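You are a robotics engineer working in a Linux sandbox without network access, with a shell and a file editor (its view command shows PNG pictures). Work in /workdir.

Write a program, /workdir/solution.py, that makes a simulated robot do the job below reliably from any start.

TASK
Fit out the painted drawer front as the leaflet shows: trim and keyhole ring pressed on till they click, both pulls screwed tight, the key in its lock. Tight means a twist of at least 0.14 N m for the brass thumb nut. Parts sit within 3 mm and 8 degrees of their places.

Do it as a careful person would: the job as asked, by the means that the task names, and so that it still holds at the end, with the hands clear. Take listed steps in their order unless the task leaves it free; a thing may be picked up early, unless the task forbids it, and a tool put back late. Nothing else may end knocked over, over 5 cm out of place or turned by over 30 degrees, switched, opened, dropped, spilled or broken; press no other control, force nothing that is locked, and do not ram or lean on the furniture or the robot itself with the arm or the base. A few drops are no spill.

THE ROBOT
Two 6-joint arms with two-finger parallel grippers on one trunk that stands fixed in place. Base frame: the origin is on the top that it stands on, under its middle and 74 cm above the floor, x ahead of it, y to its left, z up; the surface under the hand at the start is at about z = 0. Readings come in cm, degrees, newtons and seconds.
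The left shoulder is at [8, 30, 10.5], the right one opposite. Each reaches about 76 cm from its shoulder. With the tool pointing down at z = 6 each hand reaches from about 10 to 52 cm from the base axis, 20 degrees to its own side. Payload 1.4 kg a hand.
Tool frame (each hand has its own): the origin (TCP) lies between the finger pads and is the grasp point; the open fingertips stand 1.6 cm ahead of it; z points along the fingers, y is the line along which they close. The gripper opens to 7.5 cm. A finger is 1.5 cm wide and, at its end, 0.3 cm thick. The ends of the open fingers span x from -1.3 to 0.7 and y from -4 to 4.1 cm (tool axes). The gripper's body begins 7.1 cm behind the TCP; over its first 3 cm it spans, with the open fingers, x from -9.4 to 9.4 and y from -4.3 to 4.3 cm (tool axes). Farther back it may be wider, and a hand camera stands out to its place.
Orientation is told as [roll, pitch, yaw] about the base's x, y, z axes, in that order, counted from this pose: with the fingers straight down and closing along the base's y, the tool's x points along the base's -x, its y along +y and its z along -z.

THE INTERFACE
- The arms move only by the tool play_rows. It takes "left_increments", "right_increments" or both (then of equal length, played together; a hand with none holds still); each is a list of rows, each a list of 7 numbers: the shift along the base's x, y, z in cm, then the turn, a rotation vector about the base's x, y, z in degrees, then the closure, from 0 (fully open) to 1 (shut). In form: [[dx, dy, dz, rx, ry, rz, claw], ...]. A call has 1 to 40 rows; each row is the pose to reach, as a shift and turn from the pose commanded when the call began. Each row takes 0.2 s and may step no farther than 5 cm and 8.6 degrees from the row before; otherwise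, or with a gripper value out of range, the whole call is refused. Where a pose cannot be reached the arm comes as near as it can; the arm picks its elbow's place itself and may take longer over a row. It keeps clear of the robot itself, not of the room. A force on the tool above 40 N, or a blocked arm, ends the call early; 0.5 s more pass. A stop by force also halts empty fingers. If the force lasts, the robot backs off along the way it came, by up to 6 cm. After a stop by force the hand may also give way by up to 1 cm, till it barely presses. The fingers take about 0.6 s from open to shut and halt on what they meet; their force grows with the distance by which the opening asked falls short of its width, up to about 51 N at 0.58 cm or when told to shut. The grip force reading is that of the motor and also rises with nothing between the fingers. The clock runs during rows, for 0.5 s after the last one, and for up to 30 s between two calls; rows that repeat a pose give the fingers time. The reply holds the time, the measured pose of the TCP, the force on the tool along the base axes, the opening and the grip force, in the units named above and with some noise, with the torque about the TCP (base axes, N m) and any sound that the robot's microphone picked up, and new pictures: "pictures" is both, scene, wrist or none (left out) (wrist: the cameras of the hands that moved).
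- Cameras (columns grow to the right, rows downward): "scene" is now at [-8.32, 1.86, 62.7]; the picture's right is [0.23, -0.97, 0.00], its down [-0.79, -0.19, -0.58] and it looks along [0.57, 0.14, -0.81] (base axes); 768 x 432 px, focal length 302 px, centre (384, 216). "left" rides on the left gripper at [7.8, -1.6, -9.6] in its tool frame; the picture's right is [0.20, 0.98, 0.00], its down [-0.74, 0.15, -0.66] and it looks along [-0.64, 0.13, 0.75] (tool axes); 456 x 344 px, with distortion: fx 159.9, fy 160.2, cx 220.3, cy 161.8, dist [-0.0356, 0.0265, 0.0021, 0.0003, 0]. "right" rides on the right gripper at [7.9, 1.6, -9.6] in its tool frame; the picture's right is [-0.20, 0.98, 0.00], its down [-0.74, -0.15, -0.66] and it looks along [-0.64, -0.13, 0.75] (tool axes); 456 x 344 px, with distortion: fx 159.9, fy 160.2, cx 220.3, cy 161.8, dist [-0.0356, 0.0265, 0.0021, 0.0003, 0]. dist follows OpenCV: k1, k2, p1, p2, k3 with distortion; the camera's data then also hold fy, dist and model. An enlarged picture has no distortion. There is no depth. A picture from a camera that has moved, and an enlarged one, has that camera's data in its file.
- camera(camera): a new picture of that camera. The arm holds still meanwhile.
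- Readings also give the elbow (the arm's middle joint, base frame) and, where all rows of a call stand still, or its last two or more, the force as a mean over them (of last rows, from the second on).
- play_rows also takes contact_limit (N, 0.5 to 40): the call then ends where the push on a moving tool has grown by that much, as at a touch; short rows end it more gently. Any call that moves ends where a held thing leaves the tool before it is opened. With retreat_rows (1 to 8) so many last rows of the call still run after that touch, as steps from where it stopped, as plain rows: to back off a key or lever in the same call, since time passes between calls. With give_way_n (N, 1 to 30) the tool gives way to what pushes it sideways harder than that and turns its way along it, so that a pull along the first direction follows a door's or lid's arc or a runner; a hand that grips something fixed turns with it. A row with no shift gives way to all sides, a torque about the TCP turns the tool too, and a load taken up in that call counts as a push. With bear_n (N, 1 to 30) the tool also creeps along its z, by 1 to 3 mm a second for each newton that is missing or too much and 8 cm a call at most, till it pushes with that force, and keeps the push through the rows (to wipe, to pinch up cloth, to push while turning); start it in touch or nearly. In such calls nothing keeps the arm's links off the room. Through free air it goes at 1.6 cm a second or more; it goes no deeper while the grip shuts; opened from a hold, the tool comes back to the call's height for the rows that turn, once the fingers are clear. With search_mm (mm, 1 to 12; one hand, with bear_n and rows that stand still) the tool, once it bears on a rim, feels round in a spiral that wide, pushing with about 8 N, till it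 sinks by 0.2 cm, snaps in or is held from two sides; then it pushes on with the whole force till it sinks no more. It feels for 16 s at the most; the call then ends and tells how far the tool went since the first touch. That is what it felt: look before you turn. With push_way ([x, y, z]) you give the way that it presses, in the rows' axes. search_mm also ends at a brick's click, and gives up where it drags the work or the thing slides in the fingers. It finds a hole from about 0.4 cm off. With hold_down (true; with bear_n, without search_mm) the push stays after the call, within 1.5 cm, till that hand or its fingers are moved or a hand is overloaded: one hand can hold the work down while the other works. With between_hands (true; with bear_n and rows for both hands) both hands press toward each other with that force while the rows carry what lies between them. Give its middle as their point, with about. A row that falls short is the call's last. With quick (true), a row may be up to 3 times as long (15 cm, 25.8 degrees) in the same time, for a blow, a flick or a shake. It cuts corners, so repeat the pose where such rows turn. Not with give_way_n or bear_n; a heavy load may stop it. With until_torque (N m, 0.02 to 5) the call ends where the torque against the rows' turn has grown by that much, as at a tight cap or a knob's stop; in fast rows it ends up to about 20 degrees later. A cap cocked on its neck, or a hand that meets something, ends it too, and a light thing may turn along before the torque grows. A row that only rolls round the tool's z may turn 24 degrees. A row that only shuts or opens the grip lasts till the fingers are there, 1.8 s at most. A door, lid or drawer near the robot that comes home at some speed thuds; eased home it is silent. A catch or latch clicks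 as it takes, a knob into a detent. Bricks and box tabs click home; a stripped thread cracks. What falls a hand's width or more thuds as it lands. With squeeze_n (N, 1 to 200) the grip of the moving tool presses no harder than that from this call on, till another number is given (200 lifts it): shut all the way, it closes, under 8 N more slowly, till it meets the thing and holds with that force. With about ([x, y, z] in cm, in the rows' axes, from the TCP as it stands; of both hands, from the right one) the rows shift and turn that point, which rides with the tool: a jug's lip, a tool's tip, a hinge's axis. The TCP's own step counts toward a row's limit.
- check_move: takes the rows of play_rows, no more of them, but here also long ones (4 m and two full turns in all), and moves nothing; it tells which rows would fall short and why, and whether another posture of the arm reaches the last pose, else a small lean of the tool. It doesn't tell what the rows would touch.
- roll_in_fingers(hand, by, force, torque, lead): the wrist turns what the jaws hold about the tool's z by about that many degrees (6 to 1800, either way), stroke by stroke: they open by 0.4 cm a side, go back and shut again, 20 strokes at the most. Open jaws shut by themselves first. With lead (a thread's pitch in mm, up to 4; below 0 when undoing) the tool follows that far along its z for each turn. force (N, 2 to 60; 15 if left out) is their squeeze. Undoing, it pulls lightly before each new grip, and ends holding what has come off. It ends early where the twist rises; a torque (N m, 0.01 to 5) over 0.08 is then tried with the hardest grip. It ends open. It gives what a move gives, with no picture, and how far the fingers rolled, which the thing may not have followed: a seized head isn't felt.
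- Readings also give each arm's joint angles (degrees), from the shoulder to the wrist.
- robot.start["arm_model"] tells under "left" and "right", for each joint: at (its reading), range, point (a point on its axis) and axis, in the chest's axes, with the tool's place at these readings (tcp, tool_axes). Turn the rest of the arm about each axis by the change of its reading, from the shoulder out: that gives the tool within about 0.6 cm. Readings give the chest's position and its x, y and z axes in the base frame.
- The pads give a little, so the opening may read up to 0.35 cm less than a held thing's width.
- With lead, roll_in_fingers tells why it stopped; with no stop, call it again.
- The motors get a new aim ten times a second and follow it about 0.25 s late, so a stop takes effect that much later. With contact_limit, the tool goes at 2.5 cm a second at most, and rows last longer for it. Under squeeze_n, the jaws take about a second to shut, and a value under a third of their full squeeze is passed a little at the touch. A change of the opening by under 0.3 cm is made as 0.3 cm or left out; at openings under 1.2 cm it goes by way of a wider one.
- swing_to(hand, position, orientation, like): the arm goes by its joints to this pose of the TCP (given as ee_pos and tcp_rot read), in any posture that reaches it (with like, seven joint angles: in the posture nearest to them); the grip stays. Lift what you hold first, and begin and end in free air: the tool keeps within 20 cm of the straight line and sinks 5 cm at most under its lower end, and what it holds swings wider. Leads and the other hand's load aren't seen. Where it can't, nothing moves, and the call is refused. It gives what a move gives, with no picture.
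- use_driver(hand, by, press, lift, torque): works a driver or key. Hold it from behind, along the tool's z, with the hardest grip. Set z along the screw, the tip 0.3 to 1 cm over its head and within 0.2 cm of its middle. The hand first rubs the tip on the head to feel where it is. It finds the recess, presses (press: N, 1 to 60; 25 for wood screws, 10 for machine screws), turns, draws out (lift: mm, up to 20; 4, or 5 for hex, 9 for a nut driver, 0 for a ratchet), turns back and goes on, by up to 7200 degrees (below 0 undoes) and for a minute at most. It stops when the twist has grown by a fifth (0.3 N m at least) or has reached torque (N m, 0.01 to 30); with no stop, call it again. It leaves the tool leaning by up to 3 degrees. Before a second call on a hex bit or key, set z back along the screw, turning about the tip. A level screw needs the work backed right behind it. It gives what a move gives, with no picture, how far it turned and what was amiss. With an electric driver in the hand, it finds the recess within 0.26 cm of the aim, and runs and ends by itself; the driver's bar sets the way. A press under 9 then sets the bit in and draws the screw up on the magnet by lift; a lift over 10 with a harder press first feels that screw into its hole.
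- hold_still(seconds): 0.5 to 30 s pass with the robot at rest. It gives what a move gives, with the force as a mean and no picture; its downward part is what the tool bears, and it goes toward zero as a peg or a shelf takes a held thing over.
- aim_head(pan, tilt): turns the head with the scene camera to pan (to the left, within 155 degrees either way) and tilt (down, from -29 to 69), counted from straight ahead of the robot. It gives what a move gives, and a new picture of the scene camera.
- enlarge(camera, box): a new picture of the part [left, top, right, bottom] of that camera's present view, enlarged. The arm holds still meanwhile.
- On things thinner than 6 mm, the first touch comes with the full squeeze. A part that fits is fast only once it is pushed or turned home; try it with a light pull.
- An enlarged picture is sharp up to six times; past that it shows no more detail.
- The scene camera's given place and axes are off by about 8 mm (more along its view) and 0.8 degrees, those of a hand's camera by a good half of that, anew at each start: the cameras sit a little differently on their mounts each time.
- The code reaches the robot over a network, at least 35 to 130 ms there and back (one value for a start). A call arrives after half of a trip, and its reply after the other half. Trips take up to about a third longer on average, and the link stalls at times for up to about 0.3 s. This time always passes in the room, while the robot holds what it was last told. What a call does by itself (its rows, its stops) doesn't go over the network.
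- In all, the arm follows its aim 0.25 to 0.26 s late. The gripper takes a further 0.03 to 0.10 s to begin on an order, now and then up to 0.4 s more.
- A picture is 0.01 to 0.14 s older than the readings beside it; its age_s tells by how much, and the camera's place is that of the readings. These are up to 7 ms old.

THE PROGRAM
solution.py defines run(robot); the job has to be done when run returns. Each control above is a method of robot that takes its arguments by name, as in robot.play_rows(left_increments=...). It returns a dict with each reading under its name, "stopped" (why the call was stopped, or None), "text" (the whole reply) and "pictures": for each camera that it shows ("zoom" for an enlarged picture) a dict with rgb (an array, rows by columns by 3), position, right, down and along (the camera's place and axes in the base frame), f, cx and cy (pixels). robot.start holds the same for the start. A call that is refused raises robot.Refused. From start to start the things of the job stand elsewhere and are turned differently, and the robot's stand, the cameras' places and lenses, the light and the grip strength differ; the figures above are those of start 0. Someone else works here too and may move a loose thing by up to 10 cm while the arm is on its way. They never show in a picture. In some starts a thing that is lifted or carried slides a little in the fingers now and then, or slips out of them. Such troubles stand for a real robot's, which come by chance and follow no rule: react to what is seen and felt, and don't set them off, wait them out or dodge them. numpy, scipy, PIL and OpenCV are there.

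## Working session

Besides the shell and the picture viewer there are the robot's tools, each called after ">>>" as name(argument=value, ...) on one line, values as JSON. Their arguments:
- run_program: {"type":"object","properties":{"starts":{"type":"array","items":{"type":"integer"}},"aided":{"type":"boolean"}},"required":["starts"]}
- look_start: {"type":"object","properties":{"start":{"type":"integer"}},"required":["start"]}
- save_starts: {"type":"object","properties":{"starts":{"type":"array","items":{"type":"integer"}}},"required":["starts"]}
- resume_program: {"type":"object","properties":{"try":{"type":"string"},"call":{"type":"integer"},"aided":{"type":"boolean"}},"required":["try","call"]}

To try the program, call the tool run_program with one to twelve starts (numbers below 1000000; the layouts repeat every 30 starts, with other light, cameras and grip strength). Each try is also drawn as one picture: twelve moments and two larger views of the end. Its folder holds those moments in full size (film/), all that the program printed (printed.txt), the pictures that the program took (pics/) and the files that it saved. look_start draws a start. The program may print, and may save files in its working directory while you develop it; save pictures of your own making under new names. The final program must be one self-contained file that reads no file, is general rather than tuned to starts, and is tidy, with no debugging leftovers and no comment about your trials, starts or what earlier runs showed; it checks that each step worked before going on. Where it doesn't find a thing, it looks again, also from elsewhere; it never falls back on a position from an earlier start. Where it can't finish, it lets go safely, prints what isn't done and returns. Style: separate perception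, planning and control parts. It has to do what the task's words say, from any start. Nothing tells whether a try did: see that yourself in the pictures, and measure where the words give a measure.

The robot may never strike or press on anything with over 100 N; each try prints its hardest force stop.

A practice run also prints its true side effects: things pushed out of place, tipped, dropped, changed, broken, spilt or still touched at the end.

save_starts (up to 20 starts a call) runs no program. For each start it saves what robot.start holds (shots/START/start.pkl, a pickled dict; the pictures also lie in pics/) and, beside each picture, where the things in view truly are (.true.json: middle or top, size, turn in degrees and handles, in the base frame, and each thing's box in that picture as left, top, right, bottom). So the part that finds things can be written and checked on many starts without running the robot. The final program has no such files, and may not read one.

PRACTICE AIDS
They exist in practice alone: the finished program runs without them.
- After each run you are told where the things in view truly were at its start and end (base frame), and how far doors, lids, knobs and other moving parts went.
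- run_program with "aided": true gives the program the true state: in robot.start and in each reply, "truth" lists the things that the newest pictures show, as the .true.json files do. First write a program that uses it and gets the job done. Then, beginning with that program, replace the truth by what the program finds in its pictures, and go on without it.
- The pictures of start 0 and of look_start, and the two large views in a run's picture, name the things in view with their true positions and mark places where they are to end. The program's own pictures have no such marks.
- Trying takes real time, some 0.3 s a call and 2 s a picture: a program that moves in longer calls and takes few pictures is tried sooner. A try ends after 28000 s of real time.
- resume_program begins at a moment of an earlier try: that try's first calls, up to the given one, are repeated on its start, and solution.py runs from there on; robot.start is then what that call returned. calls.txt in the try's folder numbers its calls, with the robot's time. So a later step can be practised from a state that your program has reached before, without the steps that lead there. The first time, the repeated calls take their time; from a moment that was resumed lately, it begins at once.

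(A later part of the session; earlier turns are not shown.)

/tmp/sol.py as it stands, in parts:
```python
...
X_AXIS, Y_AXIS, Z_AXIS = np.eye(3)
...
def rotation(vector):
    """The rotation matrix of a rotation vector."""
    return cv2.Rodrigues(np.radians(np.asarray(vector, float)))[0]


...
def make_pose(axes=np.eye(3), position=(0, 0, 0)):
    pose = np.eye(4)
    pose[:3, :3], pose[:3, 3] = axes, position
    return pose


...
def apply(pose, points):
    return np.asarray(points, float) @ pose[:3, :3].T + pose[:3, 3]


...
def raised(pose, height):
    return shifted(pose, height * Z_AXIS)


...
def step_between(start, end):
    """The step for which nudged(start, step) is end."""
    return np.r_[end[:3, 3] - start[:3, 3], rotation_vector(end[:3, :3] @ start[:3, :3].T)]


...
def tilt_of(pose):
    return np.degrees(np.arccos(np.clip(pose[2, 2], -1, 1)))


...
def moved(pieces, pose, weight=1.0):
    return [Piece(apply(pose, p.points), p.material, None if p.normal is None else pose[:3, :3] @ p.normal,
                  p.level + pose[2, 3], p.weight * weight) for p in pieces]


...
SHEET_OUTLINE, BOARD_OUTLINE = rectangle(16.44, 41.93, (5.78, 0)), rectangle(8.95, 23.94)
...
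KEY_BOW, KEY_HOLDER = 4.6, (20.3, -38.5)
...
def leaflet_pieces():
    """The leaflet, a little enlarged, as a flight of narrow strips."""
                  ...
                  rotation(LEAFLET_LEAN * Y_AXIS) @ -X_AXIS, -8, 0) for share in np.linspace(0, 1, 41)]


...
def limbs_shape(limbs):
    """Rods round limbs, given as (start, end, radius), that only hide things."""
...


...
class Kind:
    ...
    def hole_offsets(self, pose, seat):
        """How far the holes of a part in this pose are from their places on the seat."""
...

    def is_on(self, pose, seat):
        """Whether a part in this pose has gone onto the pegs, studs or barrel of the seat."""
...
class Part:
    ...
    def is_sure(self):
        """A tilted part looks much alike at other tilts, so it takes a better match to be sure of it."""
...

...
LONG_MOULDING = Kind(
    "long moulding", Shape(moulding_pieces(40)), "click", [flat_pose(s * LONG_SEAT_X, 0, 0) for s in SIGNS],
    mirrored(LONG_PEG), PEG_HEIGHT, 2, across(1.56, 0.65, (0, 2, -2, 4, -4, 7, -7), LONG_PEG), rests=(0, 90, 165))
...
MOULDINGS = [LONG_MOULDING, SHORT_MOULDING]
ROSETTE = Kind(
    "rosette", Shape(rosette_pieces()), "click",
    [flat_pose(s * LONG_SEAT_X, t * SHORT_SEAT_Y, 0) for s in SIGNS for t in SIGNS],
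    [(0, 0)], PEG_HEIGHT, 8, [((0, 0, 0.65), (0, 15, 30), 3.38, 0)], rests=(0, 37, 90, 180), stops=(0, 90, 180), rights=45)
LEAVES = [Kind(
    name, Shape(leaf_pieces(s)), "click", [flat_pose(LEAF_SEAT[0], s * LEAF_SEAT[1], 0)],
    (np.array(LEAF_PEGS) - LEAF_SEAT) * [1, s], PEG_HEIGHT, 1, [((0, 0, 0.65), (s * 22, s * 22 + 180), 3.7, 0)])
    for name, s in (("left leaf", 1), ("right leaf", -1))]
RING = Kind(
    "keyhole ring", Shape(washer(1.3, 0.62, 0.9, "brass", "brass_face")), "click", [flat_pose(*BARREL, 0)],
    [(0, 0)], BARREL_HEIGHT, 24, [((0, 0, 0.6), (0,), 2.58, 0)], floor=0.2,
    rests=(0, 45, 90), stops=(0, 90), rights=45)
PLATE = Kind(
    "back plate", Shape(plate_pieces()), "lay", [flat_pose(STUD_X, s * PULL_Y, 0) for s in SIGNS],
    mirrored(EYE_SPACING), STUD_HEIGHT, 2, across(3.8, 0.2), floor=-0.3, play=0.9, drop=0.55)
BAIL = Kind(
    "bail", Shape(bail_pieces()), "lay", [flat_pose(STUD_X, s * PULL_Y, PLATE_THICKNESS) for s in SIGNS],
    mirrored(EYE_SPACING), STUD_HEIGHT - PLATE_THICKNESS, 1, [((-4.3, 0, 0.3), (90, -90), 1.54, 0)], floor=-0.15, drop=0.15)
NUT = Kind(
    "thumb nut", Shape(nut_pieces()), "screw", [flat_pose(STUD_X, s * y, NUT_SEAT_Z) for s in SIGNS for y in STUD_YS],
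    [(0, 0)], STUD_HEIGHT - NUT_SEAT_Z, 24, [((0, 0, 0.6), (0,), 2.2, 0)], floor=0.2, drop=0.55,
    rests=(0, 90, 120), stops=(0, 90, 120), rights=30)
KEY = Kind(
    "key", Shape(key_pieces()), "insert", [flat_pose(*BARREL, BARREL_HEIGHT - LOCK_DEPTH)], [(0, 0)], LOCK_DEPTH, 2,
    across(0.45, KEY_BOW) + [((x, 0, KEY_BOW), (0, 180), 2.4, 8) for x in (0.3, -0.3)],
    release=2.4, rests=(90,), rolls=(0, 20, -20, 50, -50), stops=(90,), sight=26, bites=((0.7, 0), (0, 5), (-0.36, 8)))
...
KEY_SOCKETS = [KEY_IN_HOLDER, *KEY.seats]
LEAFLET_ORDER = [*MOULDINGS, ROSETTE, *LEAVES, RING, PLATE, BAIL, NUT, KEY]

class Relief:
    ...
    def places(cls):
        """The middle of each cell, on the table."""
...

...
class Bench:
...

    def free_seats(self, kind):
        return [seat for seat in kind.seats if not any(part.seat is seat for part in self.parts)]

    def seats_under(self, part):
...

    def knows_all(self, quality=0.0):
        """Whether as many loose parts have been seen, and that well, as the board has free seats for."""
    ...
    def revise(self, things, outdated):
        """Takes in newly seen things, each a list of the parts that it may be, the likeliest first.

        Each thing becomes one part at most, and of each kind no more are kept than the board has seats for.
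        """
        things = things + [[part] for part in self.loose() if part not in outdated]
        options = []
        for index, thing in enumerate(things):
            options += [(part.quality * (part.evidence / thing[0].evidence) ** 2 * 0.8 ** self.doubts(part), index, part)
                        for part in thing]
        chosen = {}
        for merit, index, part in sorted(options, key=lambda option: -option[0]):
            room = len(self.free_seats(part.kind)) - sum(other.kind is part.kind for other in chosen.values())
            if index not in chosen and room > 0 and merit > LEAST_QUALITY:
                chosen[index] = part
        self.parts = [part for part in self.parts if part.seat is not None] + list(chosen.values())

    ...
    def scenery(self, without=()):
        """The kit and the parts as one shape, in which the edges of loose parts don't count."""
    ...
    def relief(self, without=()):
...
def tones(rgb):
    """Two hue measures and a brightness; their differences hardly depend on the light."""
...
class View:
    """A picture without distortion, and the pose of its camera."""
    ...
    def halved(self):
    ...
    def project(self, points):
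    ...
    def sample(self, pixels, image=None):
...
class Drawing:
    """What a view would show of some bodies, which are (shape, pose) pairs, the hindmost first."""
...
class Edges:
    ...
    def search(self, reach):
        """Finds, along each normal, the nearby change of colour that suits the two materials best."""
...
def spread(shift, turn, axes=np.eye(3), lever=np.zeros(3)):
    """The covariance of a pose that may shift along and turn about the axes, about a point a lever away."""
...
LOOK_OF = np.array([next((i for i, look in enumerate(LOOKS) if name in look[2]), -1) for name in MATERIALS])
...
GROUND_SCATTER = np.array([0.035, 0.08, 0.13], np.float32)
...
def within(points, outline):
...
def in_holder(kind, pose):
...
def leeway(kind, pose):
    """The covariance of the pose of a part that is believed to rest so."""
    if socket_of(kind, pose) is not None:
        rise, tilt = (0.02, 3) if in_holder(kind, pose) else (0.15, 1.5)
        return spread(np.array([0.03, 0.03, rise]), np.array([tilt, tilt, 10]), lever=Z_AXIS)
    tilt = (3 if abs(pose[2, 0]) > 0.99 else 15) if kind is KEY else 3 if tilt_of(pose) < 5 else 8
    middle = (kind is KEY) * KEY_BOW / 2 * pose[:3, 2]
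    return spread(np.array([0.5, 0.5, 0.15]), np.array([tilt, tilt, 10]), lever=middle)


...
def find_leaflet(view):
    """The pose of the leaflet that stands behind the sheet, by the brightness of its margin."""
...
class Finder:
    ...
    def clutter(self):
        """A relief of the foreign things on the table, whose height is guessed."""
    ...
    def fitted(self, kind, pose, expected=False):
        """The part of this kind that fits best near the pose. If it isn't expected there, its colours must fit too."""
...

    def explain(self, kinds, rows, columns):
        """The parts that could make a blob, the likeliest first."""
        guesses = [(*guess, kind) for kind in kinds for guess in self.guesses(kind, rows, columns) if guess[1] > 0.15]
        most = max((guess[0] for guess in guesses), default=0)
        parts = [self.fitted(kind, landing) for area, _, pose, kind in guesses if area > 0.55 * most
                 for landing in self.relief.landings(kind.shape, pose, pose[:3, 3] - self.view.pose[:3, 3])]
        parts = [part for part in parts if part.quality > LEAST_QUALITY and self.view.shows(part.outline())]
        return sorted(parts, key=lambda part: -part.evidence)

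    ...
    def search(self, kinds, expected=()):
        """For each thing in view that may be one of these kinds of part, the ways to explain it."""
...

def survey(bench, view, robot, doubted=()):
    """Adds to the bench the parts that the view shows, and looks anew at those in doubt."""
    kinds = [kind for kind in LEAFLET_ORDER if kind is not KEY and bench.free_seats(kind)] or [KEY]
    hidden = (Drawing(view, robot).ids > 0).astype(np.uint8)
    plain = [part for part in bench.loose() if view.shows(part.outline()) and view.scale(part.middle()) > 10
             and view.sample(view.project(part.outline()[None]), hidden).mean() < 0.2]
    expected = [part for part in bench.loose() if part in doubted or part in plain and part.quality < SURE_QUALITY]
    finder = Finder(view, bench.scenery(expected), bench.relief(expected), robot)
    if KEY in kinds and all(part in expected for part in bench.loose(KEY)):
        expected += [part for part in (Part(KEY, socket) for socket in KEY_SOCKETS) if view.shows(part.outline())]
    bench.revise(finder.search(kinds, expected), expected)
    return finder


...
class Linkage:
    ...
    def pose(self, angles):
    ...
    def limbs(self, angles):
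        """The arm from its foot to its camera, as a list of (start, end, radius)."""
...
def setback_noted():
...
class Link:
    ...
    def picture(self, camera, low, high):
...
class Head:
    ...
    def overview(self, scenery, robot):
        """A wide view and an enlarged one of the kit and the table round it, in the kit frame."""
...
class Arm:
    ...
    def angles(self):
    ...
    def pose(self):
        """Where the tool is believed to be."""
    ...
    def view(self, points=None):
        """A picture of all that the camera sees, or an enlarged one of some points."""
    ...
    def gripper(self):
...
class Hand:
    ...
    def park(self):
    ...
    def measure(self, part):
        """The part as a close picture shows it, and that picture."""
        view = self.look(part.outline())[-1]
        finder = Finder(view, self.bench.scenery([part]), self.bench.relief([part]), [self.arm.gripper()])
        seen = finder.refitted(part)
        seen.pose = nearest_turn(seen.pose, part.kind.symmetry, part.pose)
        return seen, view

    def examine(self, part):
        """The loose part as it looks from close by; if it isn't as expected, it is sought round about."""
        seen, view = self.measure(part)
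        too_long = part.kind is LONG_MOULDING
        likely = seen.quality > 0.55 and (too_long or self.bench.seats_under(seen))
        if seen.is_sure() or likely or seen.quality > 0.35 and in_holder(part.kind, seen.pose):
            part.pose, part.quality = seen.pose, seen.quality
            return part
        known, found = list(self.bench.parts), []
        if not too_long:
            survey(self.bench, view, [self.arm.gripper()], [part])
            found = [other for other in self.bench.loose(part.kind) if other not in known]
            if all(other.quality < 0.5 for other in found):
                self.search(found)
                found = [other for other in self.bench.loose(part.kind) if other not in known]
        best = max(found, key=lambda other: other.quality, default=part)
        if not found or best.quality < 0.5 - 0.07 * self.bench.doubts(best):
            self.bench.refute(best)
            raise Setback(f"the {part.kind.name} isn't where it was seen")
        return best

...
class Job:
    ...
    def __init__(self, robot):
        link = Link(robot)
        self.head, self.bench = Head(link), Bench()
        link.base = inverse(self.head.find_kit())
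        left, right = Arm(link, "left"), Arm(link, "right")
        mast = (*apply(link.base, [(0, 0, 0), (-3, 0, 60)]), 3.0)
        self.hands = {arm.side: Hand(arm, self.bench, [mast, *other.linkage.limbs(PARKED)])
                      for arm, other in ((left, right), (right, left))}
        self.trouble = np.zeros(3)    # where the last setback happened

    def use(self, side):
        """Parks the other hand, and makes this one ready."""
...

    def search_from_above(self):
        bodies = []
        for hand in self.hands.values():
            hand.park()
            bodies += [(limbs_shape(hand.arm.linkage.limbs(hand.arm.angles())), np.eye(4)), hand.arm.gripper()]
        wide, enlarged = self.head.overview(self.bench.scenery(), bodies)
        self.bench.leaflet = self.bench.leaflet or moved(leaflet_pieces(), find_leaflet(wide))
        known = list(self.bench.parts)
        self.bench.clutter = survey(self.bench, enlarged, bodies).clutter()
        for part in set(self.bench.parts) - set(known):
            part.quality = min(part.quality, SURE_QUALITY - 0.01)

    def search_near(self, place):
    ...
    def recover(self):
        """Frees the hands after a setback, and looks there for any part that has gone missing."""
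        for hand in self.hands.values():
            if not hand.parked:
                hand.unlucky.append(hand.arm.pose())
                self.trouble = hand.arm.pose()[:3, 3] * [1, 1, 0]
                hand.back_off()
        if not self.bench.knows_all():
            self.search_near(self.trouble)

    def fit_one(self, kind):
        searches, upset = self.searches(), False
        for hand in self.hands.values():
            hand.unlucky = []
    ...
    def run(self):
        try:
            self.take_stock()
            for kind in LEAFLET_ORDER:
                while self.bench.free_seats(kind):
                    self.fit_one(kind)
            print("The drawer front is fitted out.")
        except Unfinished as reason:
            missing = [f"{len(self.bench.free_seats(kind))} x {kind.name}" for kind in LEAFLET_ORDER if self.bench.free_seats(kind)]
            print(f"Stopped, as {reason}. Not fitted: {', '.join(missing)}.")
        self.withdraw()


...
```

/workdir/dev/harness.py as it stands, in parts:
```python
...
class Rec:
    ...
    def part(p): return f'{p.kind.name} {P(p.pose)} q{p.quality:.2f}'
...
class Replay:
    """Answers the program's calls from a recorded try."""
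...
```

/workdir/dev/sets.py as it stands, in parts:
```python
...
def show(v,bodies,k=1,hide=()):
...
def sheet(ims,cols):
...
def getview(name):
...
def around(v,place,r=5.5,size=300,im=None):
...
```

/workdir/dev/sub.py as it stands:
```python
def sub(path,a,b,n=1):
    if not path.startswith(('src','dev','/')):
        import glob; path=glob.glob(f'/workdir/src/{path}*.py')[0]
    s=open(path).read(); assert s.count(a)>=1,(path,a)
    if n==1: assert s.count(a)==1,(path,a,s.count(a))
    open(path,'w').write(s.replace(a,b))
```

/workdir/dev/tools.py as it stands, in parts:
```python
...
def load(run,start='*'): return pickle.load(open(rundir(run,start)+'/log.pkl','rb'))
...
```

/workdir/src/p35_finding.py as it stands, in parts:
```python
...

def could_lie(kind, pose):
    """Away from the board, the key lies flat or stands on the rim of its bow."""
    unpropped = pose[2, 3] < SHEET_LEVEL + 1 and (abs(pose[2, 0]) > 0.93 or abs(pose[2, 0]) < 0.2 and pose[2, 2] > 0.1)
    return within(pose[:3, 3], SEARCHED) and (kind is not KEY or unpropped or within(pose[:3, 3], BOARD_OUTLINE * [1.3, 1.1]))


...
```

```bash
cd /workdir/dev && cat replay.py; ls ../runs/028_start62 | head -30 | tr '\n' ' '; cat harness.py | head -120
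```

```text
"""replay(run_start, until): replays from the last checkpoint; returns job and the list of looks."""
import sys,os; sys.path.insert(0,'/workdir/dev')
from hd import *
import harness, sol
G=vars(sol); LOOKS_=[]; CUR={}
_look=sol.Hand.look
def look(s,points=None):
    v=_look(s,points); LOOKS_.append(dict(n=CUR['r'].n,views=v,hand=s,tool=s.arm.pose(),gap=s.arm.gap(),scenery=s.bench.scenery(),held=s.held,grip=s.grip,first=s.first_grip,parts=[(p.kind,p.pose.copy(),p.seat is not None) for p in s.bench.parts])); return v
sol.Hand.look=look
_watch=sol.Hand.watch
def watch(s,goal=None):
    r=_watch(s,goal); LOOKS_[-1].update(grip=s.grip,goal=goal); return r
sol.Hand.watch=watch
def replay(name,until,first=None,say=False):
    folder='/workdir/runs/'+name.replace('_','_start'); LOOKS_.clear()
    n=max(int(f.split('job_')[1][:-4]) for f in glob.glob(folder+'/job_*.pkl') if int(f.split('job_')[1][:-4])<=(first or until))
    r=CUR['r']=harness.Replay(folder,n,until); job=harness.thaw(G,f'{folder}/job_{n}.pkl',r)
    line=[l for l in open(folder+'/trace.txt') if l.split()[:1]==[str(n)] and '=====' in l][-1]
    kind=next(k for k in LEAFLET_ORDER if '= '+k.name in line)
    sol.print=lambda *a: None
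    try: job.fit_one(kind)
    except (harness.Done,Unfinished): pass
    return job,{l['n']:l for l in LOOKS_}
def draw(l,which=-1,scale=1,loose=False,extra=(),size=None):
    v=l['views'][which]; k=scale; im=cv2.resize(v.rgb,None,fx=k,fy=k,interpolation=cv2.INTER_CUBIC)
    B=[(l['scenery'],np.eye(4))]+([(l['held'].kind.shape,l['tool']@l['grip'])] if l['held'] else [])+list(extra)+[(gripper_shape(l['gap']),l['tool'])]
    d=Drawing(v,B)
    for i,c in zip(range(len(B)),[(0,255,255)]+[(0,255,0)]*(len(B)-2)+[(255,0,255)]):
        e=d.edges(i,4./k*1.5)
        if e is not None:
            for p in e.pixels*k: im[int(p[1]),int(p[0])]=c
    cv2.putText(im,str(l['n']),(4,16),0,.55,(255,255,255),2)
    return im if size is None else cv2.resize(im,size,interpolation=cv2.INTER_AREA)
def sheet(ims,cols):
    while len(ims)%cols: ims.append(0*ims[0])
    save(np.vstack([np.hstack(ims[i:i+cols]) for i in range(0,len(ims),cols)]))
calls.txt film film.png job_1053.pkl job_1151.pkl job_120.pkl job_1250.pkl job_1550.pkl job_156.pkl job_190.pkl job_230.pkl job_268.pkl job_28.pkl job_294.pkl job_452.pkl job_496.pkl job_545.pkl job_696.pkl job_749.pkl job_800.pkl job_86.pkl job_864.pkl job_896.pkl log.pkl pics printed.txt solution.py trace.txt """Tracing, checkpoints and replay for development runs. install(globals(), ...) wraps the program."""
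import pickle, time, sys, io, os, traceback, resource, functools, glob
import numpy as np, cv2
np.set_printoptions(precision=2,suppress=True,linewidth=200)
class Rec:
    def __init__(s,robot,n=0):
        s.r=robot; s.start=robot.start; s.Refused=robot.Refused; s.n=n; s.f=open('log.pkl','wb'); s.t=robot.start.get('t',0); s.deadline=1e99
        pickle.dump((0,'start',{},robot.start),s.f)
    def __getattr__(s,name):
        f=getattr(s.r,name)
        def g(**k):
            t=time.time(); s.n+=1
            if t>s.deadline: raise Done
            try: o=f(**k)
            except s.Refused as e:
                pickle.dump((s.n,name,k,{'refused':str(e)}),s.f); raise
            c={a:b for a,b in o.items() if a!='text'}; c['_wall']=time.time()-t
            c['pictures']={a:{x:y for x,y in b.items() if x!='rgb'} for a,b in o.get('pictures',{}).items()}
            pickle.dump((s.n,name,k,c),s.f); s.f.flush(); s.t=o.get('t',s.t)
            return o
        return g
def read_log(folder):
    out=[]
    with open(folder+'/log.pkl','rb') as f:
        while True:
            try: out.append(pickle.load(f))
            except Exception: return out
@functools.lru_cache(None)
def picture_files(folder):
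    L=read_log(folder); calls=[e[0] for e in L[1:] if e[3].get('pictures')]
    files=sorted((f for f in glob.glob(folder+'/pics/*.png') if not os.path.basename(f).startswith('000')),key=lambda f:int(os.path.basename(f).split('_')[0]))
    return dict(zip(calls[::-1],files[::-1])) if len(files)>len(calls)+3 else dict(zip(calls,files))
def registry(G):
    R={'KEY_IN_HOLDER':G['KEY_IN_HOLDER']}
    for k in G['LEAFLET_ORDER']:
        R['kind '+k.name]=k
        for i,s in enumerate(k.seats): R[f'seat {k.name} {i}']=s
    for n,v in G.items():
        if isinstance(v,type) and v.__module__==G['Job'].__module__: R['class '+n]=v
    return R
def freeze(G,job,path):
    R={id(v):n for n,v in registry(G).items()}; R[id(job.head.link.robot)]='robot'; R[id(job.bench.made)]='made'
    def enc(o,memo):
        if id(o) in R: return ('ref',R[id(o)])
        if id(o) in memo: return ('old',memo[id(o)])
        if id(type(o)) in R:
            memo[id(o)]=i=len(memo); return ('obj',i,R[id(type(o))],{k:enc(v,memo) for k,v in vars(o).items() if k not in('smooth','widened')})
        if isinstance(o,dict) and 'text' not in o: return ('dict',{k:enc(v,memo) for k,v in o.items()})
        if isinstance(o,list): return ('list',[enc(v,memo) for v in o])
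        return ('raw',o)
    pickle.dump(enc(job,{}),open(path,'wb'))
def thaw(G,path,robot):
    R=registry(G); R['robot']=robot; R['made']={}; memo={}
    def dec(e):
        if e[0]=='ref': return R[e[1]]
        if e[0]=='old': return memo[e[1]]
        if e[0]=='obj':
            o=memo[e[1]]=object.__new__(R[e[2]]); o.__dict__.update({k:dec(v) for k,v in e[3].items()})
            if e[2]=='class Relief': o.widened={}
            return o
        if e[0]=='dict': return {k:dec(v) for k,v in e[1].items()}
        if e[0]=='list': return [dec(v) for v in e[1]]
        return e[1]
    return dec(pickle.load(open(path,'rb')))
def trace(G,rec,out,checkpoints=True):
    t0=time.time(); sb=G['step_between']; last={}
    def say(*a): print(f'{rec.n:4d} {rec.t:6.0f} {time.time()-t0:5.0f}',*a,file=out,flush=True)
    def P(T): return f"{T[:3,3]} y{G['yaw_of'](T):.0f} t{G['tilt_of'](T):.0f}"
    def tool(T): return f"{T[:3,3]} y{G['yaw_of'](T@G['make_pose'](G['FINGERS_DOWN'])):.0f} l{180-G['tilt_of'](T):.0f}"
    def part(p): return f'{p.kind.name} {P(p.pose)} q{p.quality:.2f}'
    def wrap(cls,name,after=None,before=None):
        owner=G[cls] if cls else None; f=getattr(owner,name) if cls else G[name]
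        @functools.wraps(f)
        def g(*a,**k):
            b=before(*a,**k) if before else None
            r=f(*a,**k)
            if after: after(r,b,*a,**k)
            return r
        setattr(owner,name,g) if cls else G.__setitem__(name,g)
    def F(arm): return f"F{np.array(arm.read('contact_force'))} M{np.array(arm.read('moment'))} gap{arm.gap()} g{arm.read('grasp_force')} s{arm.strain()}"
    wrap(None,'fit_shape',lambda r,b,*a,**k: last.update(fit=r))
    wrap('Head','find_kit',lambda r,b,s: say('kit',P(r),'m%.2f'%last['fit'].match))
    wrap('Head','overview',lambda r,b,*a: say('overview m%.2f'%last['fit'].match,r[1].size))
    wrap(None,'find_leaflet',lambda r,b,v: say('leaflet',P(r)))
    wrap(None,'survey',lambda r,b,bench,*a,**k: say('survey:',*['\n       '+part(p) for p in bench.loose() if p not in b],'\n       lost:',[p.kind.name for p in b if p not in bench.parts],'known',len(bench.loose())),lambda bench,*a,**k: list(bench.parts))
    wrap('Arm','calibrate',lambda r,b,s,*a: say('calibrate',s.side,s.mount[:3,3],'m%.2f'%last['fit'].match))
    wrap('Arm','sighting',lambda r,b,*a: last.setdefault('ms',[]).append('%.2f'%r.match))
    wrap('ArmErrors','loosen',None,lambda s: say('  LOOSEN'))
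    wrap('Arm','locate',lambda r,b,s,*a: last.update(loc=f"loc{sb(b,s.pose())} m"+'/'.join(last.pop('ms'))+('' if r else ' LOST')),lambda s,*a: s.pose())
    wrap('Hand','look',lambda r,b,s,points=None: points is None and say('  look',last['loc']))
    wrap('Hand','measure',lambda r,b,s,p: say('  measure',last['loc'],'->',part(r[0]),'d',sb(p.pose,r[0].pose)))
    wrap('Hand','watch',lambda r,b,s,goal=None: say('  watch',last['loc'],'dH',sb(s.arm.pose()@b,s.held_pose()),'m%.2f/%.2f/%.2f'%(last['grip1'],last.pop('grip5',0),last.pop('grip10',0)),*(['err',sb(goal,s.held_pose())] if goal is not None else [])),lambda s,*a: s.grip)
    wrap('Hand','travel',lambda r,b,s,q: say(' travel',s.arm.side,tool(s.arm.pose()),'miss',sb(s.arm.errors.true_pose(q),s.arm.pose())[:3],'%.0fs'%(rec.t-b)),lambda *a: rec.t)
    wrap('Job','plan',lambda m,b,s,p: say('plan',part(p),m.side,'cost %.1f'%m.cost+(' aside %.2f'%m.aside if m.aside else ''),'take',tool(m.tool()),'->','seat' if m.seat is not None else 'STOP',P(m.goal),tool(m.goal@m.grasp),'%.1fs'%(time.process_time()-b)),lambda *a: time.process_time())
    wrap('Job','search_near',None,lambda s,p: say('search_near',p))
    wrap('Arm','set_gap',lambda r,b,s,g: say('  set_gap %.2f'%g,tool(s.pose()),F(s)))
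    wrap('Arm','press',lambda r,b,s,f: say('  press',f,'clicked',s.link.clicked,sb(b,s.pose())[:3],F(s)),lambda s,f: s.pose())
    wrap('Fitter','sink',lambda r,b,s,d: say('  sink',sb(s.goal,s.hand.held_pose()),F(s.arm)))
    wrap('Arm','descend',lambda r,b,s,T: say('  descend',r,'miss',sb(T,s.pose())[:3],F(s)))
    wrap('Fitter','take_over',None,lambda s: say('TAKE OVER')); wrap('NutTurner','take_over',None,lambda s: say('TAKE OVER'))
    wrap('Arm','wriggle',lambda r,b,s,d: say('  wriggle',sb(b,s.pose()),F(s)),lambda s,d: s.pose())
    wrap('Arm','is_kept_from',lambda r,b,s,T,o: say('  kept_from',r,s.side,tool(T)))
    wrap('Hand','drag',lambda r,b,s,p,m: say('DRAGGED',tool(s.arm.pose())))
    wrap('Fitter','press_again',None,lambda *a: say('PRESS AGAIN'))
    wrap('Hand','back_off',None,lambda s: say('BACK OFF',s.arm.side,F(s.arm)))
    wrap('Arm','roll',lambda r,b,s,poses,o,**k: say('  roll',len(poses),'%.1f'%o,k,'miss',sb(poses[-1],s.pose()),F(s),r and 'STOPPED '+r[:60]))
    wrap('Arm','follow',lambda r,b,s,poses: say('  follow %.0f'%sb(poses[0],poses[-1])[5],sb(b,s.pose()),F(s)),lambda s,*a: s.pose())
    wrap('NutTurner','tighten',lambda r,b,s: say('  tighten',r,'idle %.2f'%s.idle,'span',s.span))
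    wrap('Hand','fit_grip',lambda r,b,s,v,g,l,t: last.update({f'grip{t}':r.match}))
    wrap('Fitter','heed_touch',lambda r,b,s: say('  heed',sb(b,s.hand.held_pose())),lambda s: s.hand.held_pose())
    wrap('NutTurner','height',lambda r,b,s: say('  height %.3f'%r,'m%.2f'%last['fit'].match,last['loc']))
    def heard(r,b,s,control,**k):
        if r.get('heard') or r.get('stopped'): say('   HEARD',r.get('heard'),(r.get('stopped') or '')[:150])
    wrap('Link','call',heard)
    def begin(job,kind):
        say('=====',kind.name,'cpu %.0f rss %.0f'%(time.process_time(),resource.getrusage(0).ru_maxrss/1e3))
        if checkpoints: freeze(G,job,f'job_{rec.n}.pkl')
    wrap('Job','fit_one',None,begin)
    init=G['Setback'].__init__
    def raised(s,*a): init(s,*a); say('SETBACK',*a)
```

```bash
cd /workdir/dev && sed -n 120,175p harness.py; cat drop.py
```

```text
    def raised(s,*a): init(s,*a); say('SETBACK',*a)
    G['Setback'].__init__=raised
    return say
def install(G,resume=None,steps=None,quiet=True,only=None,wall=None,extra=None):
    real=G['run']
    def run(robot):
        cv2.setNumThreads(1)
        rec=Rec(robot,resume[1] if resume else 0); out=open('trace.txt','w'); say=trace(G,rec,out); count=[0]
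        if quiet: G['print']=lambda *a: (say('PRINT',*a), count.__setitem__(0,count[0]+1) if a[0].startswith('Setback') else print(*a))
        if steps:
            f=G['Job'].fit_one; done=[0]
            def limited(s,k):
                if done[0]>=steps: raise G['Unfinished']('the trial ends here')
                done[0]+=1; f(s,k)
            G['Job'].fit_one=limited
        t0=time.time()
        if extra: __import__(extra).patch(G,say)
        if wall:
            rec.deadline=t0+wall+420
            f2=G['Job'].carry
            def timed(s,k):
                if time.time()-t0>wall: raise G['Unfinished']('the trial ends here')
                return f2(s,k)
            G['Job'].carry=timed
        start=int(os.getcwd().split('start')[-1].split('_')[0]) if only else 0
        if only and start in only:
            K=dict(zip('LSRlrgPBNK',G['LEAFLET_ORDER']))
            search=G['Finder'].search; now=['']
            G['Finder'].search=lambda s,kinds,*a: search(s,[G['KEY']] if now[0]=='K' and len(kinds)>1 else kinds,*a)
            def some(job):
                left=''; job.take_stock()
                for c in only[start]:
                    now[0]=c
                    try: job.fit_one(K[c])
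                    except G['Unfinished'] as e: say('UNFINISHED',e); left+=c
                job.withdraw(); print('left:',left)
            G['Job'].run=some
        try:
            if resume: thaw(G,f'/workdir/runs/{resume[0]}/job_{resume[1]}.pkl',rec).run()
            else: real(rec)
        except Done: say('CUT OFF'); print('cut off')
        except Exception:
            say(traceback.format_exc()); print(traceback.format_exc()[-500:])
        print('setbacks',count[0],'t %.0f'%rec.t,'calls',rec.n,'cpu %.0f rss %.0f'%(time.process_time(),resource.getrusage(0).ru_maxrss/1e3))
    G['run']=run
class Done(BaseException): pass
class Replay:
    """Answers the program's calls from a recorded try."""
    class Refused(Exception): pass
    def __init__(s,folder,n=0,until=10**9):
        s.folder=folder; L=read_log(folder); s.start=L[0][3]; s.log={e[0]:e for e in L}; s.n=n; s.t=0; s.until=until
    def __getattr__(s,name):
        def g(**k):
            s.n+=1
            if s.n>s.until or s.n not in s.log: raise Done
            _,n,k0,o=s.log[s.n]
"""Practice only: opens the fingers at chosen moments, to try the recovery."""
import numpy as np, sys, os
PLAN={}   # start -> list of (letter, mode), taken in order when that kind is taken
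def plan_for(start):
    return eval(open('/workdir/dev/drop_plan.txt').read()).get(start,'')
def patch(G,say):
    start=int(os.getcwd().split('start')[-1].split('_')[0]); rng=np.random.default_rng(start)
    todo=[(w[0],w[1]) for w in plan_for(start).split()]; K=dict(zip('LSRlrgPBNK',G['LEAFLET_ORDER'])); st={}
    take,play=G['Hand'].take,G['Arm'].play
    def take2(s,part,move):
        st.clear(); job=next((t for t in todo if K[t[0]] is part.kind),None)
        if job and move.seat is not None or job and job[1] in 'lt':
            st.update(hand=s,job=job,mode=job[1])
            if job[1]=='-': todo.remove(job); st.clear()
        return take(s,part,move)
    def play2(s,steps,openings=None,free=False,**k):
        if not st or not st['hand'].held or s is not st['hand'].arm: return play(s,steps,openings,free,**k)
        names={sys._getframe(i).f_code.co_name for i in range(1,6)}; mode=st['mode']
        if mode=='l': n=max(1,sum(x[2]<2.5 for x in steps))
        elif mode in 'ts' and 'swing' in names: n=int(rng.integers(1,len(steps)+1)) if mode=='t' or rng.random()<.5 else 1
        elif mode=='a' and 'alight' in names: n=int(rng.integers(max(1,len(steps)-3),len(steps)+1))
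        else: return play(s,steps,openings,free,**k)
        hand=st['hand']; todo.remove(st['job']); st.clear()
        play(s,steps[:n],None,True)
        if mode=='s':
            axis=hand.held_pose()[:3,1]*rng.choice([-1,1])
            play(s,[np.r_[0,0,0,axis*a] for a in np.linspace(0,55,9)[1:]],None,True)
        say('DROP',mode,hand.held.kind.name,hand.held_pose()[:3,3])
        g=s.gap()+(2.5 if mode=='s' else 1.0)
        play(s,[np.zeros(6)]*3,[g]*3,True)
        if mode=='s':
            play(s,[np.r_[0,0,0,-axis*a] for a in np.linspace(0,55,9)[1:]],None,True)
        play(s,[np.zeros(6)]*3,[0]*3,True)
        return 'the held thing left the tool'
    G['Hand'].take=take2; G['Arm'].play=play2
def replayed(G,folder,CUR):
    """Plays the recorded drops back, by the call numbers in the trace."""
    import re
    drops={int(n)-(1+(m=='s')):m for n,m in re.findall(r'(\d+) +\d+ +\d+ DROP (\w)',open(folder+'/trace.txt').read())}
    play=G['Arm'].play
    def play2(s,steps,openings=None,free=False,**k):
        if CUR['r'].n not in drops: return play(s,steps,openings,free,**k)
        for _ in range(3+2*(drops[CUR['r'].n]=='s')): play(s,[np.zeros(6)],[0],True)
        return 'the held thing left the tool'
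    G['Arm'].play=play2
```

```bash
cd /workdir/dev && cat > e.py <<'E'
from sub import sub
sub('p35','''class Finder:
    """Finds the parts that a view shows besides the known scenery and the bodies of the robot."""

    def __init__(self, view, scenery, relief, robot):
''','''def changes(view, places, earlier):
    """How much each pixel, which shows one of the places, differs from an earlier view from the same spot."""
    tone, pixels = tones(view.smooth), earlier.project(places)
    tone -= cv2.blur(np.clip(tone - tones(earlier.sample(pixels)), -0.1, 0.1), (45, 45))
    return np.min([np.linalg.norm((tone - tones(earlier.sample(pixels + step))) / GROUND_SCATTER, axis=2)
                   for step in itertools.product((-0.8, 0, 0.8), repeat=2)], axis=0)


class Finder:
    """Finds the parts that a view shows besides the known scenery and the bodies of the robot.

    On the board, brass hardly stands out by its colour; there it helps to have an earlier view from the same spot.
    """

    def __init__(self, view, scenery, relief, robot, earlier=None):
''')
sub('p35','''        unlike = np.array([np.linalg''','''        compared = within(self.places, BOARD_OUTLINE) & (self.levels >= 0) & (earlier is not None)
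        if compared.any():
            self.strangeness[compared] = 2 * changes(coarse, self.places, earlier.halved())[compared]
        unlike = np.array([np.linalg''')
sub('p35','np.where(LOOK_OF[materials] >= 0, on_parts,','np.where((LOOK_OF[materials] >= 0) & ~compared, on_parts,')
sub('p35','self.odds[:, borders] *= 0.45','self.odds[:, borders & ~compared] *= 0.45')
E
python3 e.py; cat > t.py <<'E'
from sets import *
import sol,harness
ims=[]
sol.print=lambda *a:None
for run,name,place in [('62','028_62@1256',(4.7,14.2,1)),('41','028_41@744',(0,16,1)),('44','028_44@770',(.4,0,0))]:
    r=harness.Replay('/workdir/runs/028_start'+run,0,30); job=Job(r); wide,ref=job.head.overview(job.bench.scenery(),[])
    pickle.dump((ref.rgb,ref.focal,ref.centre,ref.pose),open(f'../pics/views/ref{run}.pkl','wb'))
    v,robot,b=getview(name)
    f=Finder(v,b.scenery(),b.relief(),robot,ref); print(v.size,ref.size,step_between(v.pose,ref.pose))
    c=changes(f.coarse,f.places,ref.halved())
    ims.append(cv2.resize(v.rgb,(660,330),interpolation=cv2.INTER_AREA)); ims.append(cv2.resize(np.dstack([np.clip(c*85,0,255).astype('u1')]*3),(660,330),interpolation=cv2.INTER_AREA))
sheet(ims,2)
E
python3 t.py
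```

```text
diverged 1 play_rows aim_headTraceback (most recent call last):
  File "/workdir/dev/t.py", line 6, in <module>
    r=harness.Replay('/workdir/runs/028_start'+run,0,30); job=Job(r); wide,ref=job.head.overview(job.bench.scenery(),[])
                                                                               ~~~~~~~~~~~~~~~~~^^^^^^^^^^^^^^^^^^^^^^^^
  File "/tmp/sol.py", line 1830, in overview
    lens = self.aim(np.degrees(np.arctan2(y, x + 8)))
  File "/tmp/sol.py", line 1811, in aim
    picture = self.link.call("aim_head", pan=float(pan), tilt=self.TILT)["pictures"]["scene"]
              ~~~~~~~~~~~~~~^^^^^^^^^^^^^^^^^^^^^^^^^^^^^^^^^^^^^^^^^^^^
  File "/tmp/sol.py", line 1772, in call
    reply = getattr(self.robot, control)(**arguments)
  File "/workdir/dev/harness.py", line 176, in g
    if n!=name: print('diverged',s.n,n,name); raise Done
                                              ^^^^^^^^^^
harness.Done
```

View /workdir/pics/o.png

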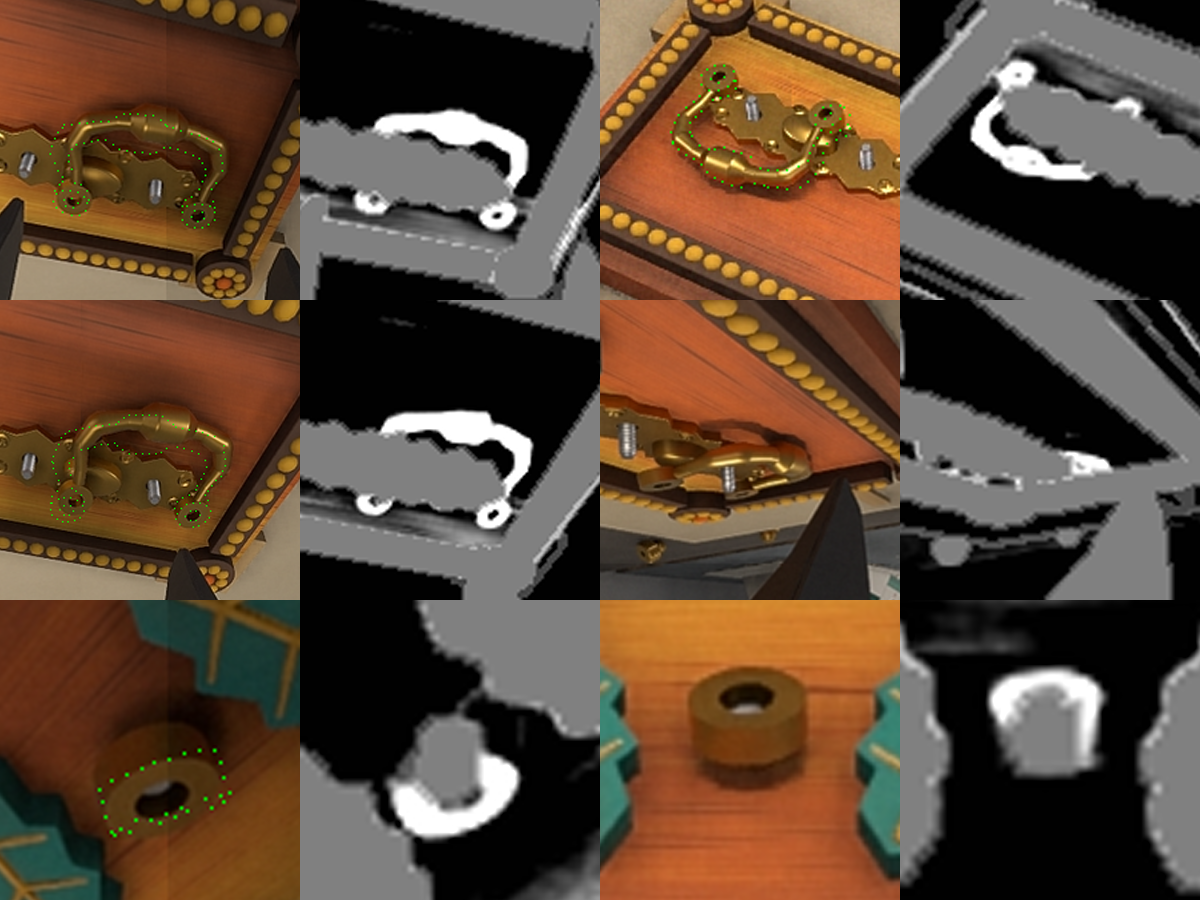

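```bash
cd /workdir/dev && cat > t.py <<'E'
from sets import *
import sol,harness
ims=[]
sol.print=lambda *a:None
for run,name,place in [('62','028_62@1256',(4.7,14.2,1)),('41','028_41@744',(0,16,1)),('44','028_44@770',(.4,0,0))]:
    r=harness.Replay('/workdir/runs/028_start'+run,0,30); job=Job(r); [h.park() for h in job.hands.values()]; wide,ref=job.head.overview(job.bench.scenery(),[])
    pickle.dump((ref.rgb,ref.focal,ref.centre,ref.pose),open(f'../pics/views/ref{run}.pkl','wb'))
    v,robot,b=getview(name)
    f=Finder(v,b.scenery(),b.relief(),robot,ref); print(v.size,ref.size,step_between(v.pose,ref.pose))
    c=changes(f.coarse,f.places,ref.halved())
    ims.append(cv2.resize(v.rgb,(660,330),interpolation=cv2.INTER_AREA)); ims.append(cv2.resize(np.dstack([np.clip(c*85,0,255).astype('u1')]*3),(660,330),interpolation=cv2.INTER_AREA))
sheet(ims,2)
E
python3 t.py
```

```text
[1410  756] [1410  756] [-0.18 -0.21 -0.14  0.1  -0.16  0.08]
[1221  906] [1221  906] [ 0.02  0.01  0.02 -0.    0.02 -0.01]
[1392  516] [1392  516] [ 0.01  0.07  0.   -0.03  0.01 -0.02]
```

View /workdir/pics/o.png

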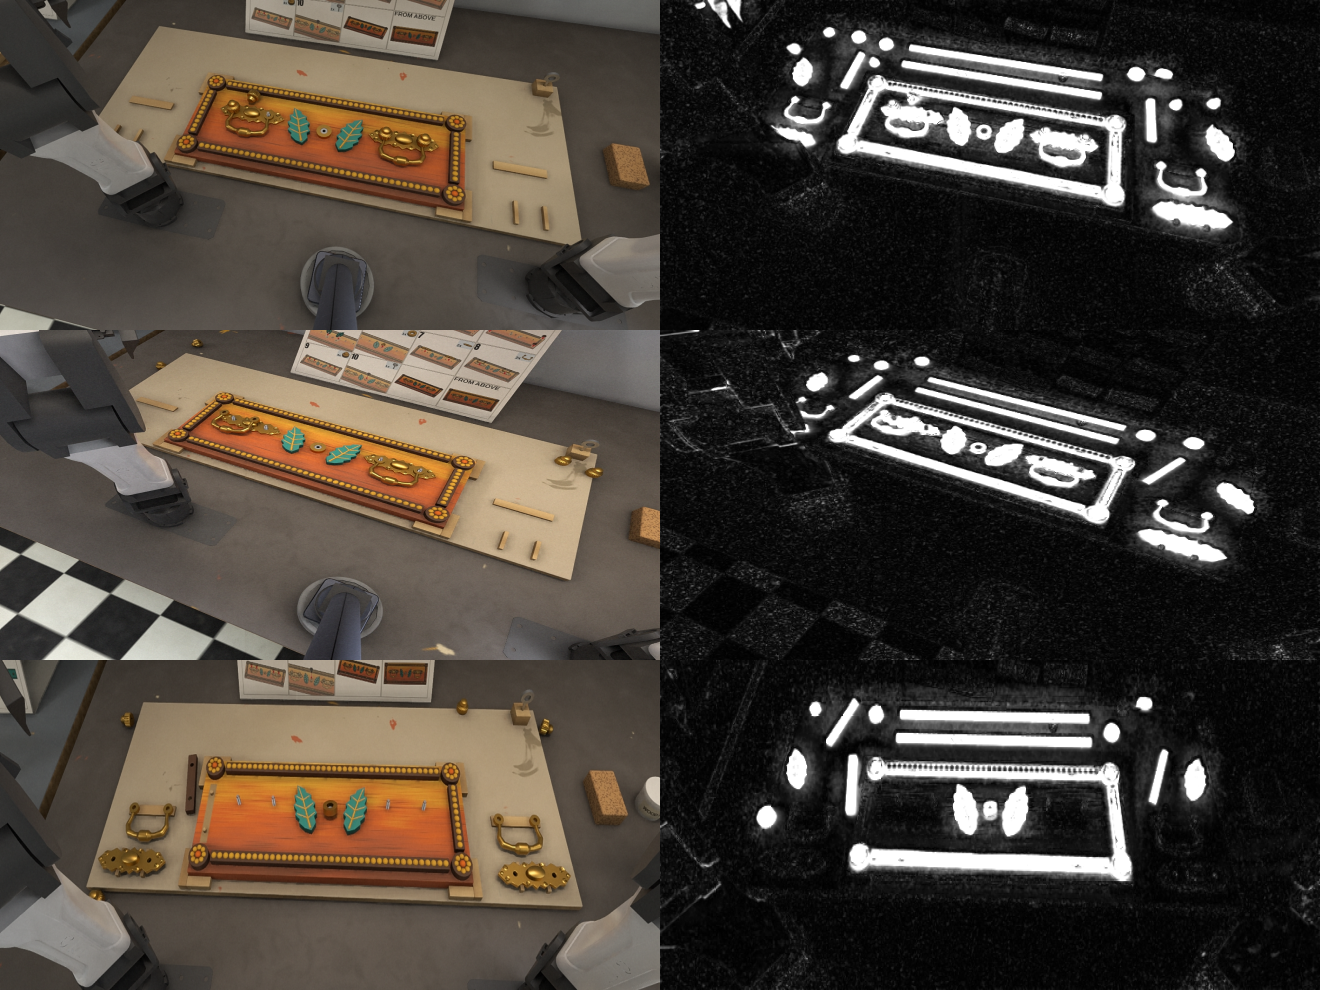

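```bash
cd /workdir/dev && cat > e.py <<'E'
from sub import sub
sub('p35','''        compared = within(self.places, BOARD_OUTLINE) & (self.levels >= 0) & (earlier is not None)
        if compared.any():
            self.strangeness[compared] = 2 * changes(coarse, self.places, earlier.halved())[compared]
''','''        compared = np.zeros(materials.shape, bool)
        if earlier is not None:
            hidden = cv2.dilate((Drawing(coarse, robot).ids > 0).astype(np.uint8), np.ones((7, 7)))
            compared = within(self.places, BOARD_OUTLINE) & (self.levels >= 0) & (hidden == 0)
            self.strangeness[compared] = 1.5 * changes(coarse, self.places, earlier.halved())[compared]
''')
sub('p35','''    tilt = (3 if abs(pose[2, 0]) > 0.99 else 15) if kind is KEY else 3 if tilt_of(pose) < 5 else 8
    middle = (kind is KEY) * KEY_BOW / 2 * pose[:3, 2]
    return spread(np.array([0.5, 0.5, 0.15]), np.array([tilt, tilt, 10]), lever=middle)
''','''    if kind is KEY:
        tilt = 3 if abs(pose[2, 0]) > 0.99 else 15
        return spread(np.array([0.5, 0.5, 0.15]), np.array([tilt, tilt, 10]), lever=KEY_BOW / 2 * pose[:3, 2])
    propped = is_astray(kind, pose) and apply(pose, kind.shape.points)[:, 2].min() > 0.3
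    tilt = 8 if propped or tilt_of(pose) > 5 else 3
    return spread(np.array([0.5, 0.5, 0.4 if propped else 0.15]), np.array([tilt, tilt, 10]))
''')
sub('p35','''def could_lie(kind, pose):''','''def is_astray(kind, pose):
    """Whether a part lies on the board, but not in one of its places."""
    return within(pose[:3, 3], BOARD_OUTLINE) and not any(kind.is_on(pose, seat) for seat in kind.seats)


def could_lie(kind, pose):''')
sub('p35','''    def explain(self, kinds, rows, columns):''','''    def tumbled(self, part):
        """The best fit of a small round part about where it was seen, whichever way up it lies."""
        shape = part.kind.shape
        turns = [rotation(yaw * Z_AXIS) @ rotation(tilt * Y_AXIS)
                 for tilt in part.kind.rests for yaw in range(0, 360 if tilt else 1, 30)]
        poses = [make_pose(axes, part.middle() - axes @ (shape.low + shape.high) / 2) for axes in turns]
        return max((self.fitted(part.kind, pose, True) for pose in poses), key=lambda fit: fit.quality)

    def landings(self, kind, pose):
        """Where, along the line of sight, a part may have come to rest: on things, or over the pegs of a seat."""
        poses = self.relief.landings(kind.shape, pose, pose[:3, 3] - self.view.pose[:3, 3])
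        seats = [raised(seat, min(kind.entry, 0.6) / 2) for seat in kind.seats if kind is not KEY]
        return poses + [seat for seat in seats if np.abs(kind.hole_offsets(pose, seat)).max() < 1]

    def explain(self, kinds, rows, columns):''')
sub('p35','''        parts = [self.fitted(kind, landing) for area, _, pose, kind in guesses if area > 0.55 * most
                 for landing in self.relief.landings(kind.shape, pose, pose[:3, 3] - self.view.pose[:3, 3])]
''','''        parts = [self.fitted(kind, landing) for area, _, pose, kind in guesses if area > 0.55 * most
                 for landing in self.landings(kind, pose)]
''')
sub('p35','def survey(bench, view, robot, doubted=()):','def survey(bench, view, robot, doubted=(), earlier=None):')
sub('p35','bench.relief(expected), robot)','bench.relief(expected), robot, earlier)')
sub('p80','''        """The part as a close picture shows it, and that picture."""''','''        """The part as a close picture shows it, and the finder for that picture."""''')
sub('p80','''        return seen, view
''','''        return seen, finder
''')
sub('p80','''        seen, view = self.measure(part)
        too_long = part.kind is LONG_MOULDING
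        likely = seen.quality > 0.55 and (too_long or self.bench.seats_under(seen))
        if seen.is_sure() or likely or seen.quality > 0.35 and in_holder(part.kind, seen.pose):
''','''        seen, finder = self.measure(part)
        too_long, faint = part.kind is LONG_MOULDING, part.kind in (RING, NUT) and is_astray(part.kind, seen.pose)
        if faint and not seen.is_sure():
            seen = finder.tumbled(part)
        likely = seen.quality > 0.55 and (too_long or self.bench.seats_under(seen)) or seen.quality > 0.45 and faint
        if seen.is_sure() or likely or seen.quality > 0.35 and in_holder(part.kind, seen.pose):
''')
sub('p80','survey(self.bench, view, [self.arm.gripper()], [part])','survey(self.bench, finder.view, [self.arm.gripper()], [part])')
sub('p90','''        self.trouble = np.zeros(3)    # where the last setback happened
''','''        self.trouble = np.zeros(3)    # where the last setback happened
        self.earlier = None           # the head's view before the present kind of part was begun, and the parts fitted by then
''')
sub('p90','''    def search_from_above(self):
        bodies = []
        for hand in self.hands.values():
            hand.park()
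            bodies += [(limbs_shape(hand.arm.linkage.limbs(hand.arm.angles())), np.eye(4)), hand.arm.gripper()]
        wide, enlarged = self.head.overview(self.bench.scenery(), bodies)
        self.bench.leaflet = self.bench.leaflet or moved(leaflet_pieces(), find_leaflet(wide))
        known = list(self.bench.parts)
        self.bench.clutter = survey(self.bench, enlarged, bodies).clutter()
''','''    def overview(self):
        """The head's view with the arms parked, and their bodies in it."""
        bodies = []
        for hand in self.hands.values():
            hand.park()
            bodies += [(limbs_shape(hand.arm.linkage.limbs(hand.arm.angles())), np.eye(4)), hand.arm.gripper()]
        wide, enlarged = self.head.overview(self.bench.scenery(), bodies)
        self.bench.leaflet = self.bench.leaflet or moved(leaflet_pieces(), find_leaflet(wide))
        return enlarged, bodies

    def memorise_board(self):
        with setback_noted():
            self.earlier = self.overview()[0], self.bench.fitted()

    def search_from_above(self):
        view, bodies = self.overview()
        earlier, old = self.earlier or (None, self.bench.fitted())
        bodies += [(part.kind.shape, part.pose) for part in self.bench.fitted() if part not in old]
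        known = list(self.bench.parts)
        self.bench.clutter = survey(self.bench, view, bodies, earlier=earlier).clutter()
''')
sub('p90','''            self.search_near(self.trouble)

''','''            self.search_near(self.trouble)
        if not self.bench.knows_all():
            self.search_from_above()

''')
sub('p90','''            for kind in LEAFLET_ORDER:
                while''','''            for kind in LEAFLET_ORDER:
                if kind in METAL_PARTS:
                    self.memorise_board()
                while''')
sub('p27','LEAFLET_ORDER = [*MOULDINGS, ROSETTE, *LEAVES, RING, PLATE, BAIL, NUT, KEY]','METAL_PARTS = [RING, PLATE, BAIL, NUT, KEY]\nLEAFLET_ORDER = [*MOULDINGS, ROSETTE, *LEAVES, *METAL_PARTS]')
sub('p28','''    def free_seats(self, kind):''','''    def fitted(self):
        return [part for part in self.parts if part.seat is not None]

    def free_seats(self, kind):''')
sub('p28','self.parts = [part for part in self.parts if part.seat is not None] + list','self.parts = self.fitted() + list')
sub('/workdir/dev/harness.py','''                    now[0]=c
''','''                    if now[0]!=c and c in 'gPBNK': job.memorise_board()
                    now[0]=c
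''')
E
python3 e.py; cat > t.py <<'E'
from sets import *
import sol,harness
ims=[]
for run,name,place,K in [('62','028_62@1256',(4.7,14.2,1),NUT),('41','028_41@744',(0,16,1),BAIL),('44','028_44@770',(.4,0,0),RING),('44','028_44@764',(.4,0,0),RING),('41','028_41@708',(0,16,1),BAIL),('41','028_41@750',(0,16,1),BAIL)]:
    ref=View(*pickle.load(open(f'../pics/views/ref{run}.pkl','rb')))
    v,robot,b=getview(name); head=v.focal>700; b.parts=[p for p in b.parts if p.kind is not K or p.seat is not None]
    f=Finder(v,b.scenery(),b.relief(),robot+[(p.kind.shape,p.pose) for p in b.fitted()]*head,ref if head else None); f.robot=robot
    o=np.dstack([(f.odds[0]*127+128).astype('u1')]*3)
    th=[t for t in f.search([K]) if within(t[0].middle(),BOARD_OUTLINE)]
    print(name,[[(p.middle().round(1).tolist(),round(tilt_of(p.pose)),round(float(p.quality),2)) for p in t[:3]] for t in th])
    r=K.shape.radius+2
    ims.append(around(v,place,r,300,show(v,[(K.shape,t[0].pose) for t in th]))); ims.append(around(f.coarse,place,r,300,o))
sheet(ims,4)
E
python3 t.py
```

```text
028_62@1256 []
028_41@744 []
028_44@770 [[([-0.0, -0.0, 2.0], 36, 0.45), ([-0.0, -0.0, 2.0], 35, 0.42), ([0.3, -0.0, 1.6], 35, 0.39)]]
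028_44@764 []
028_41@708 []
028_41@750 []
```

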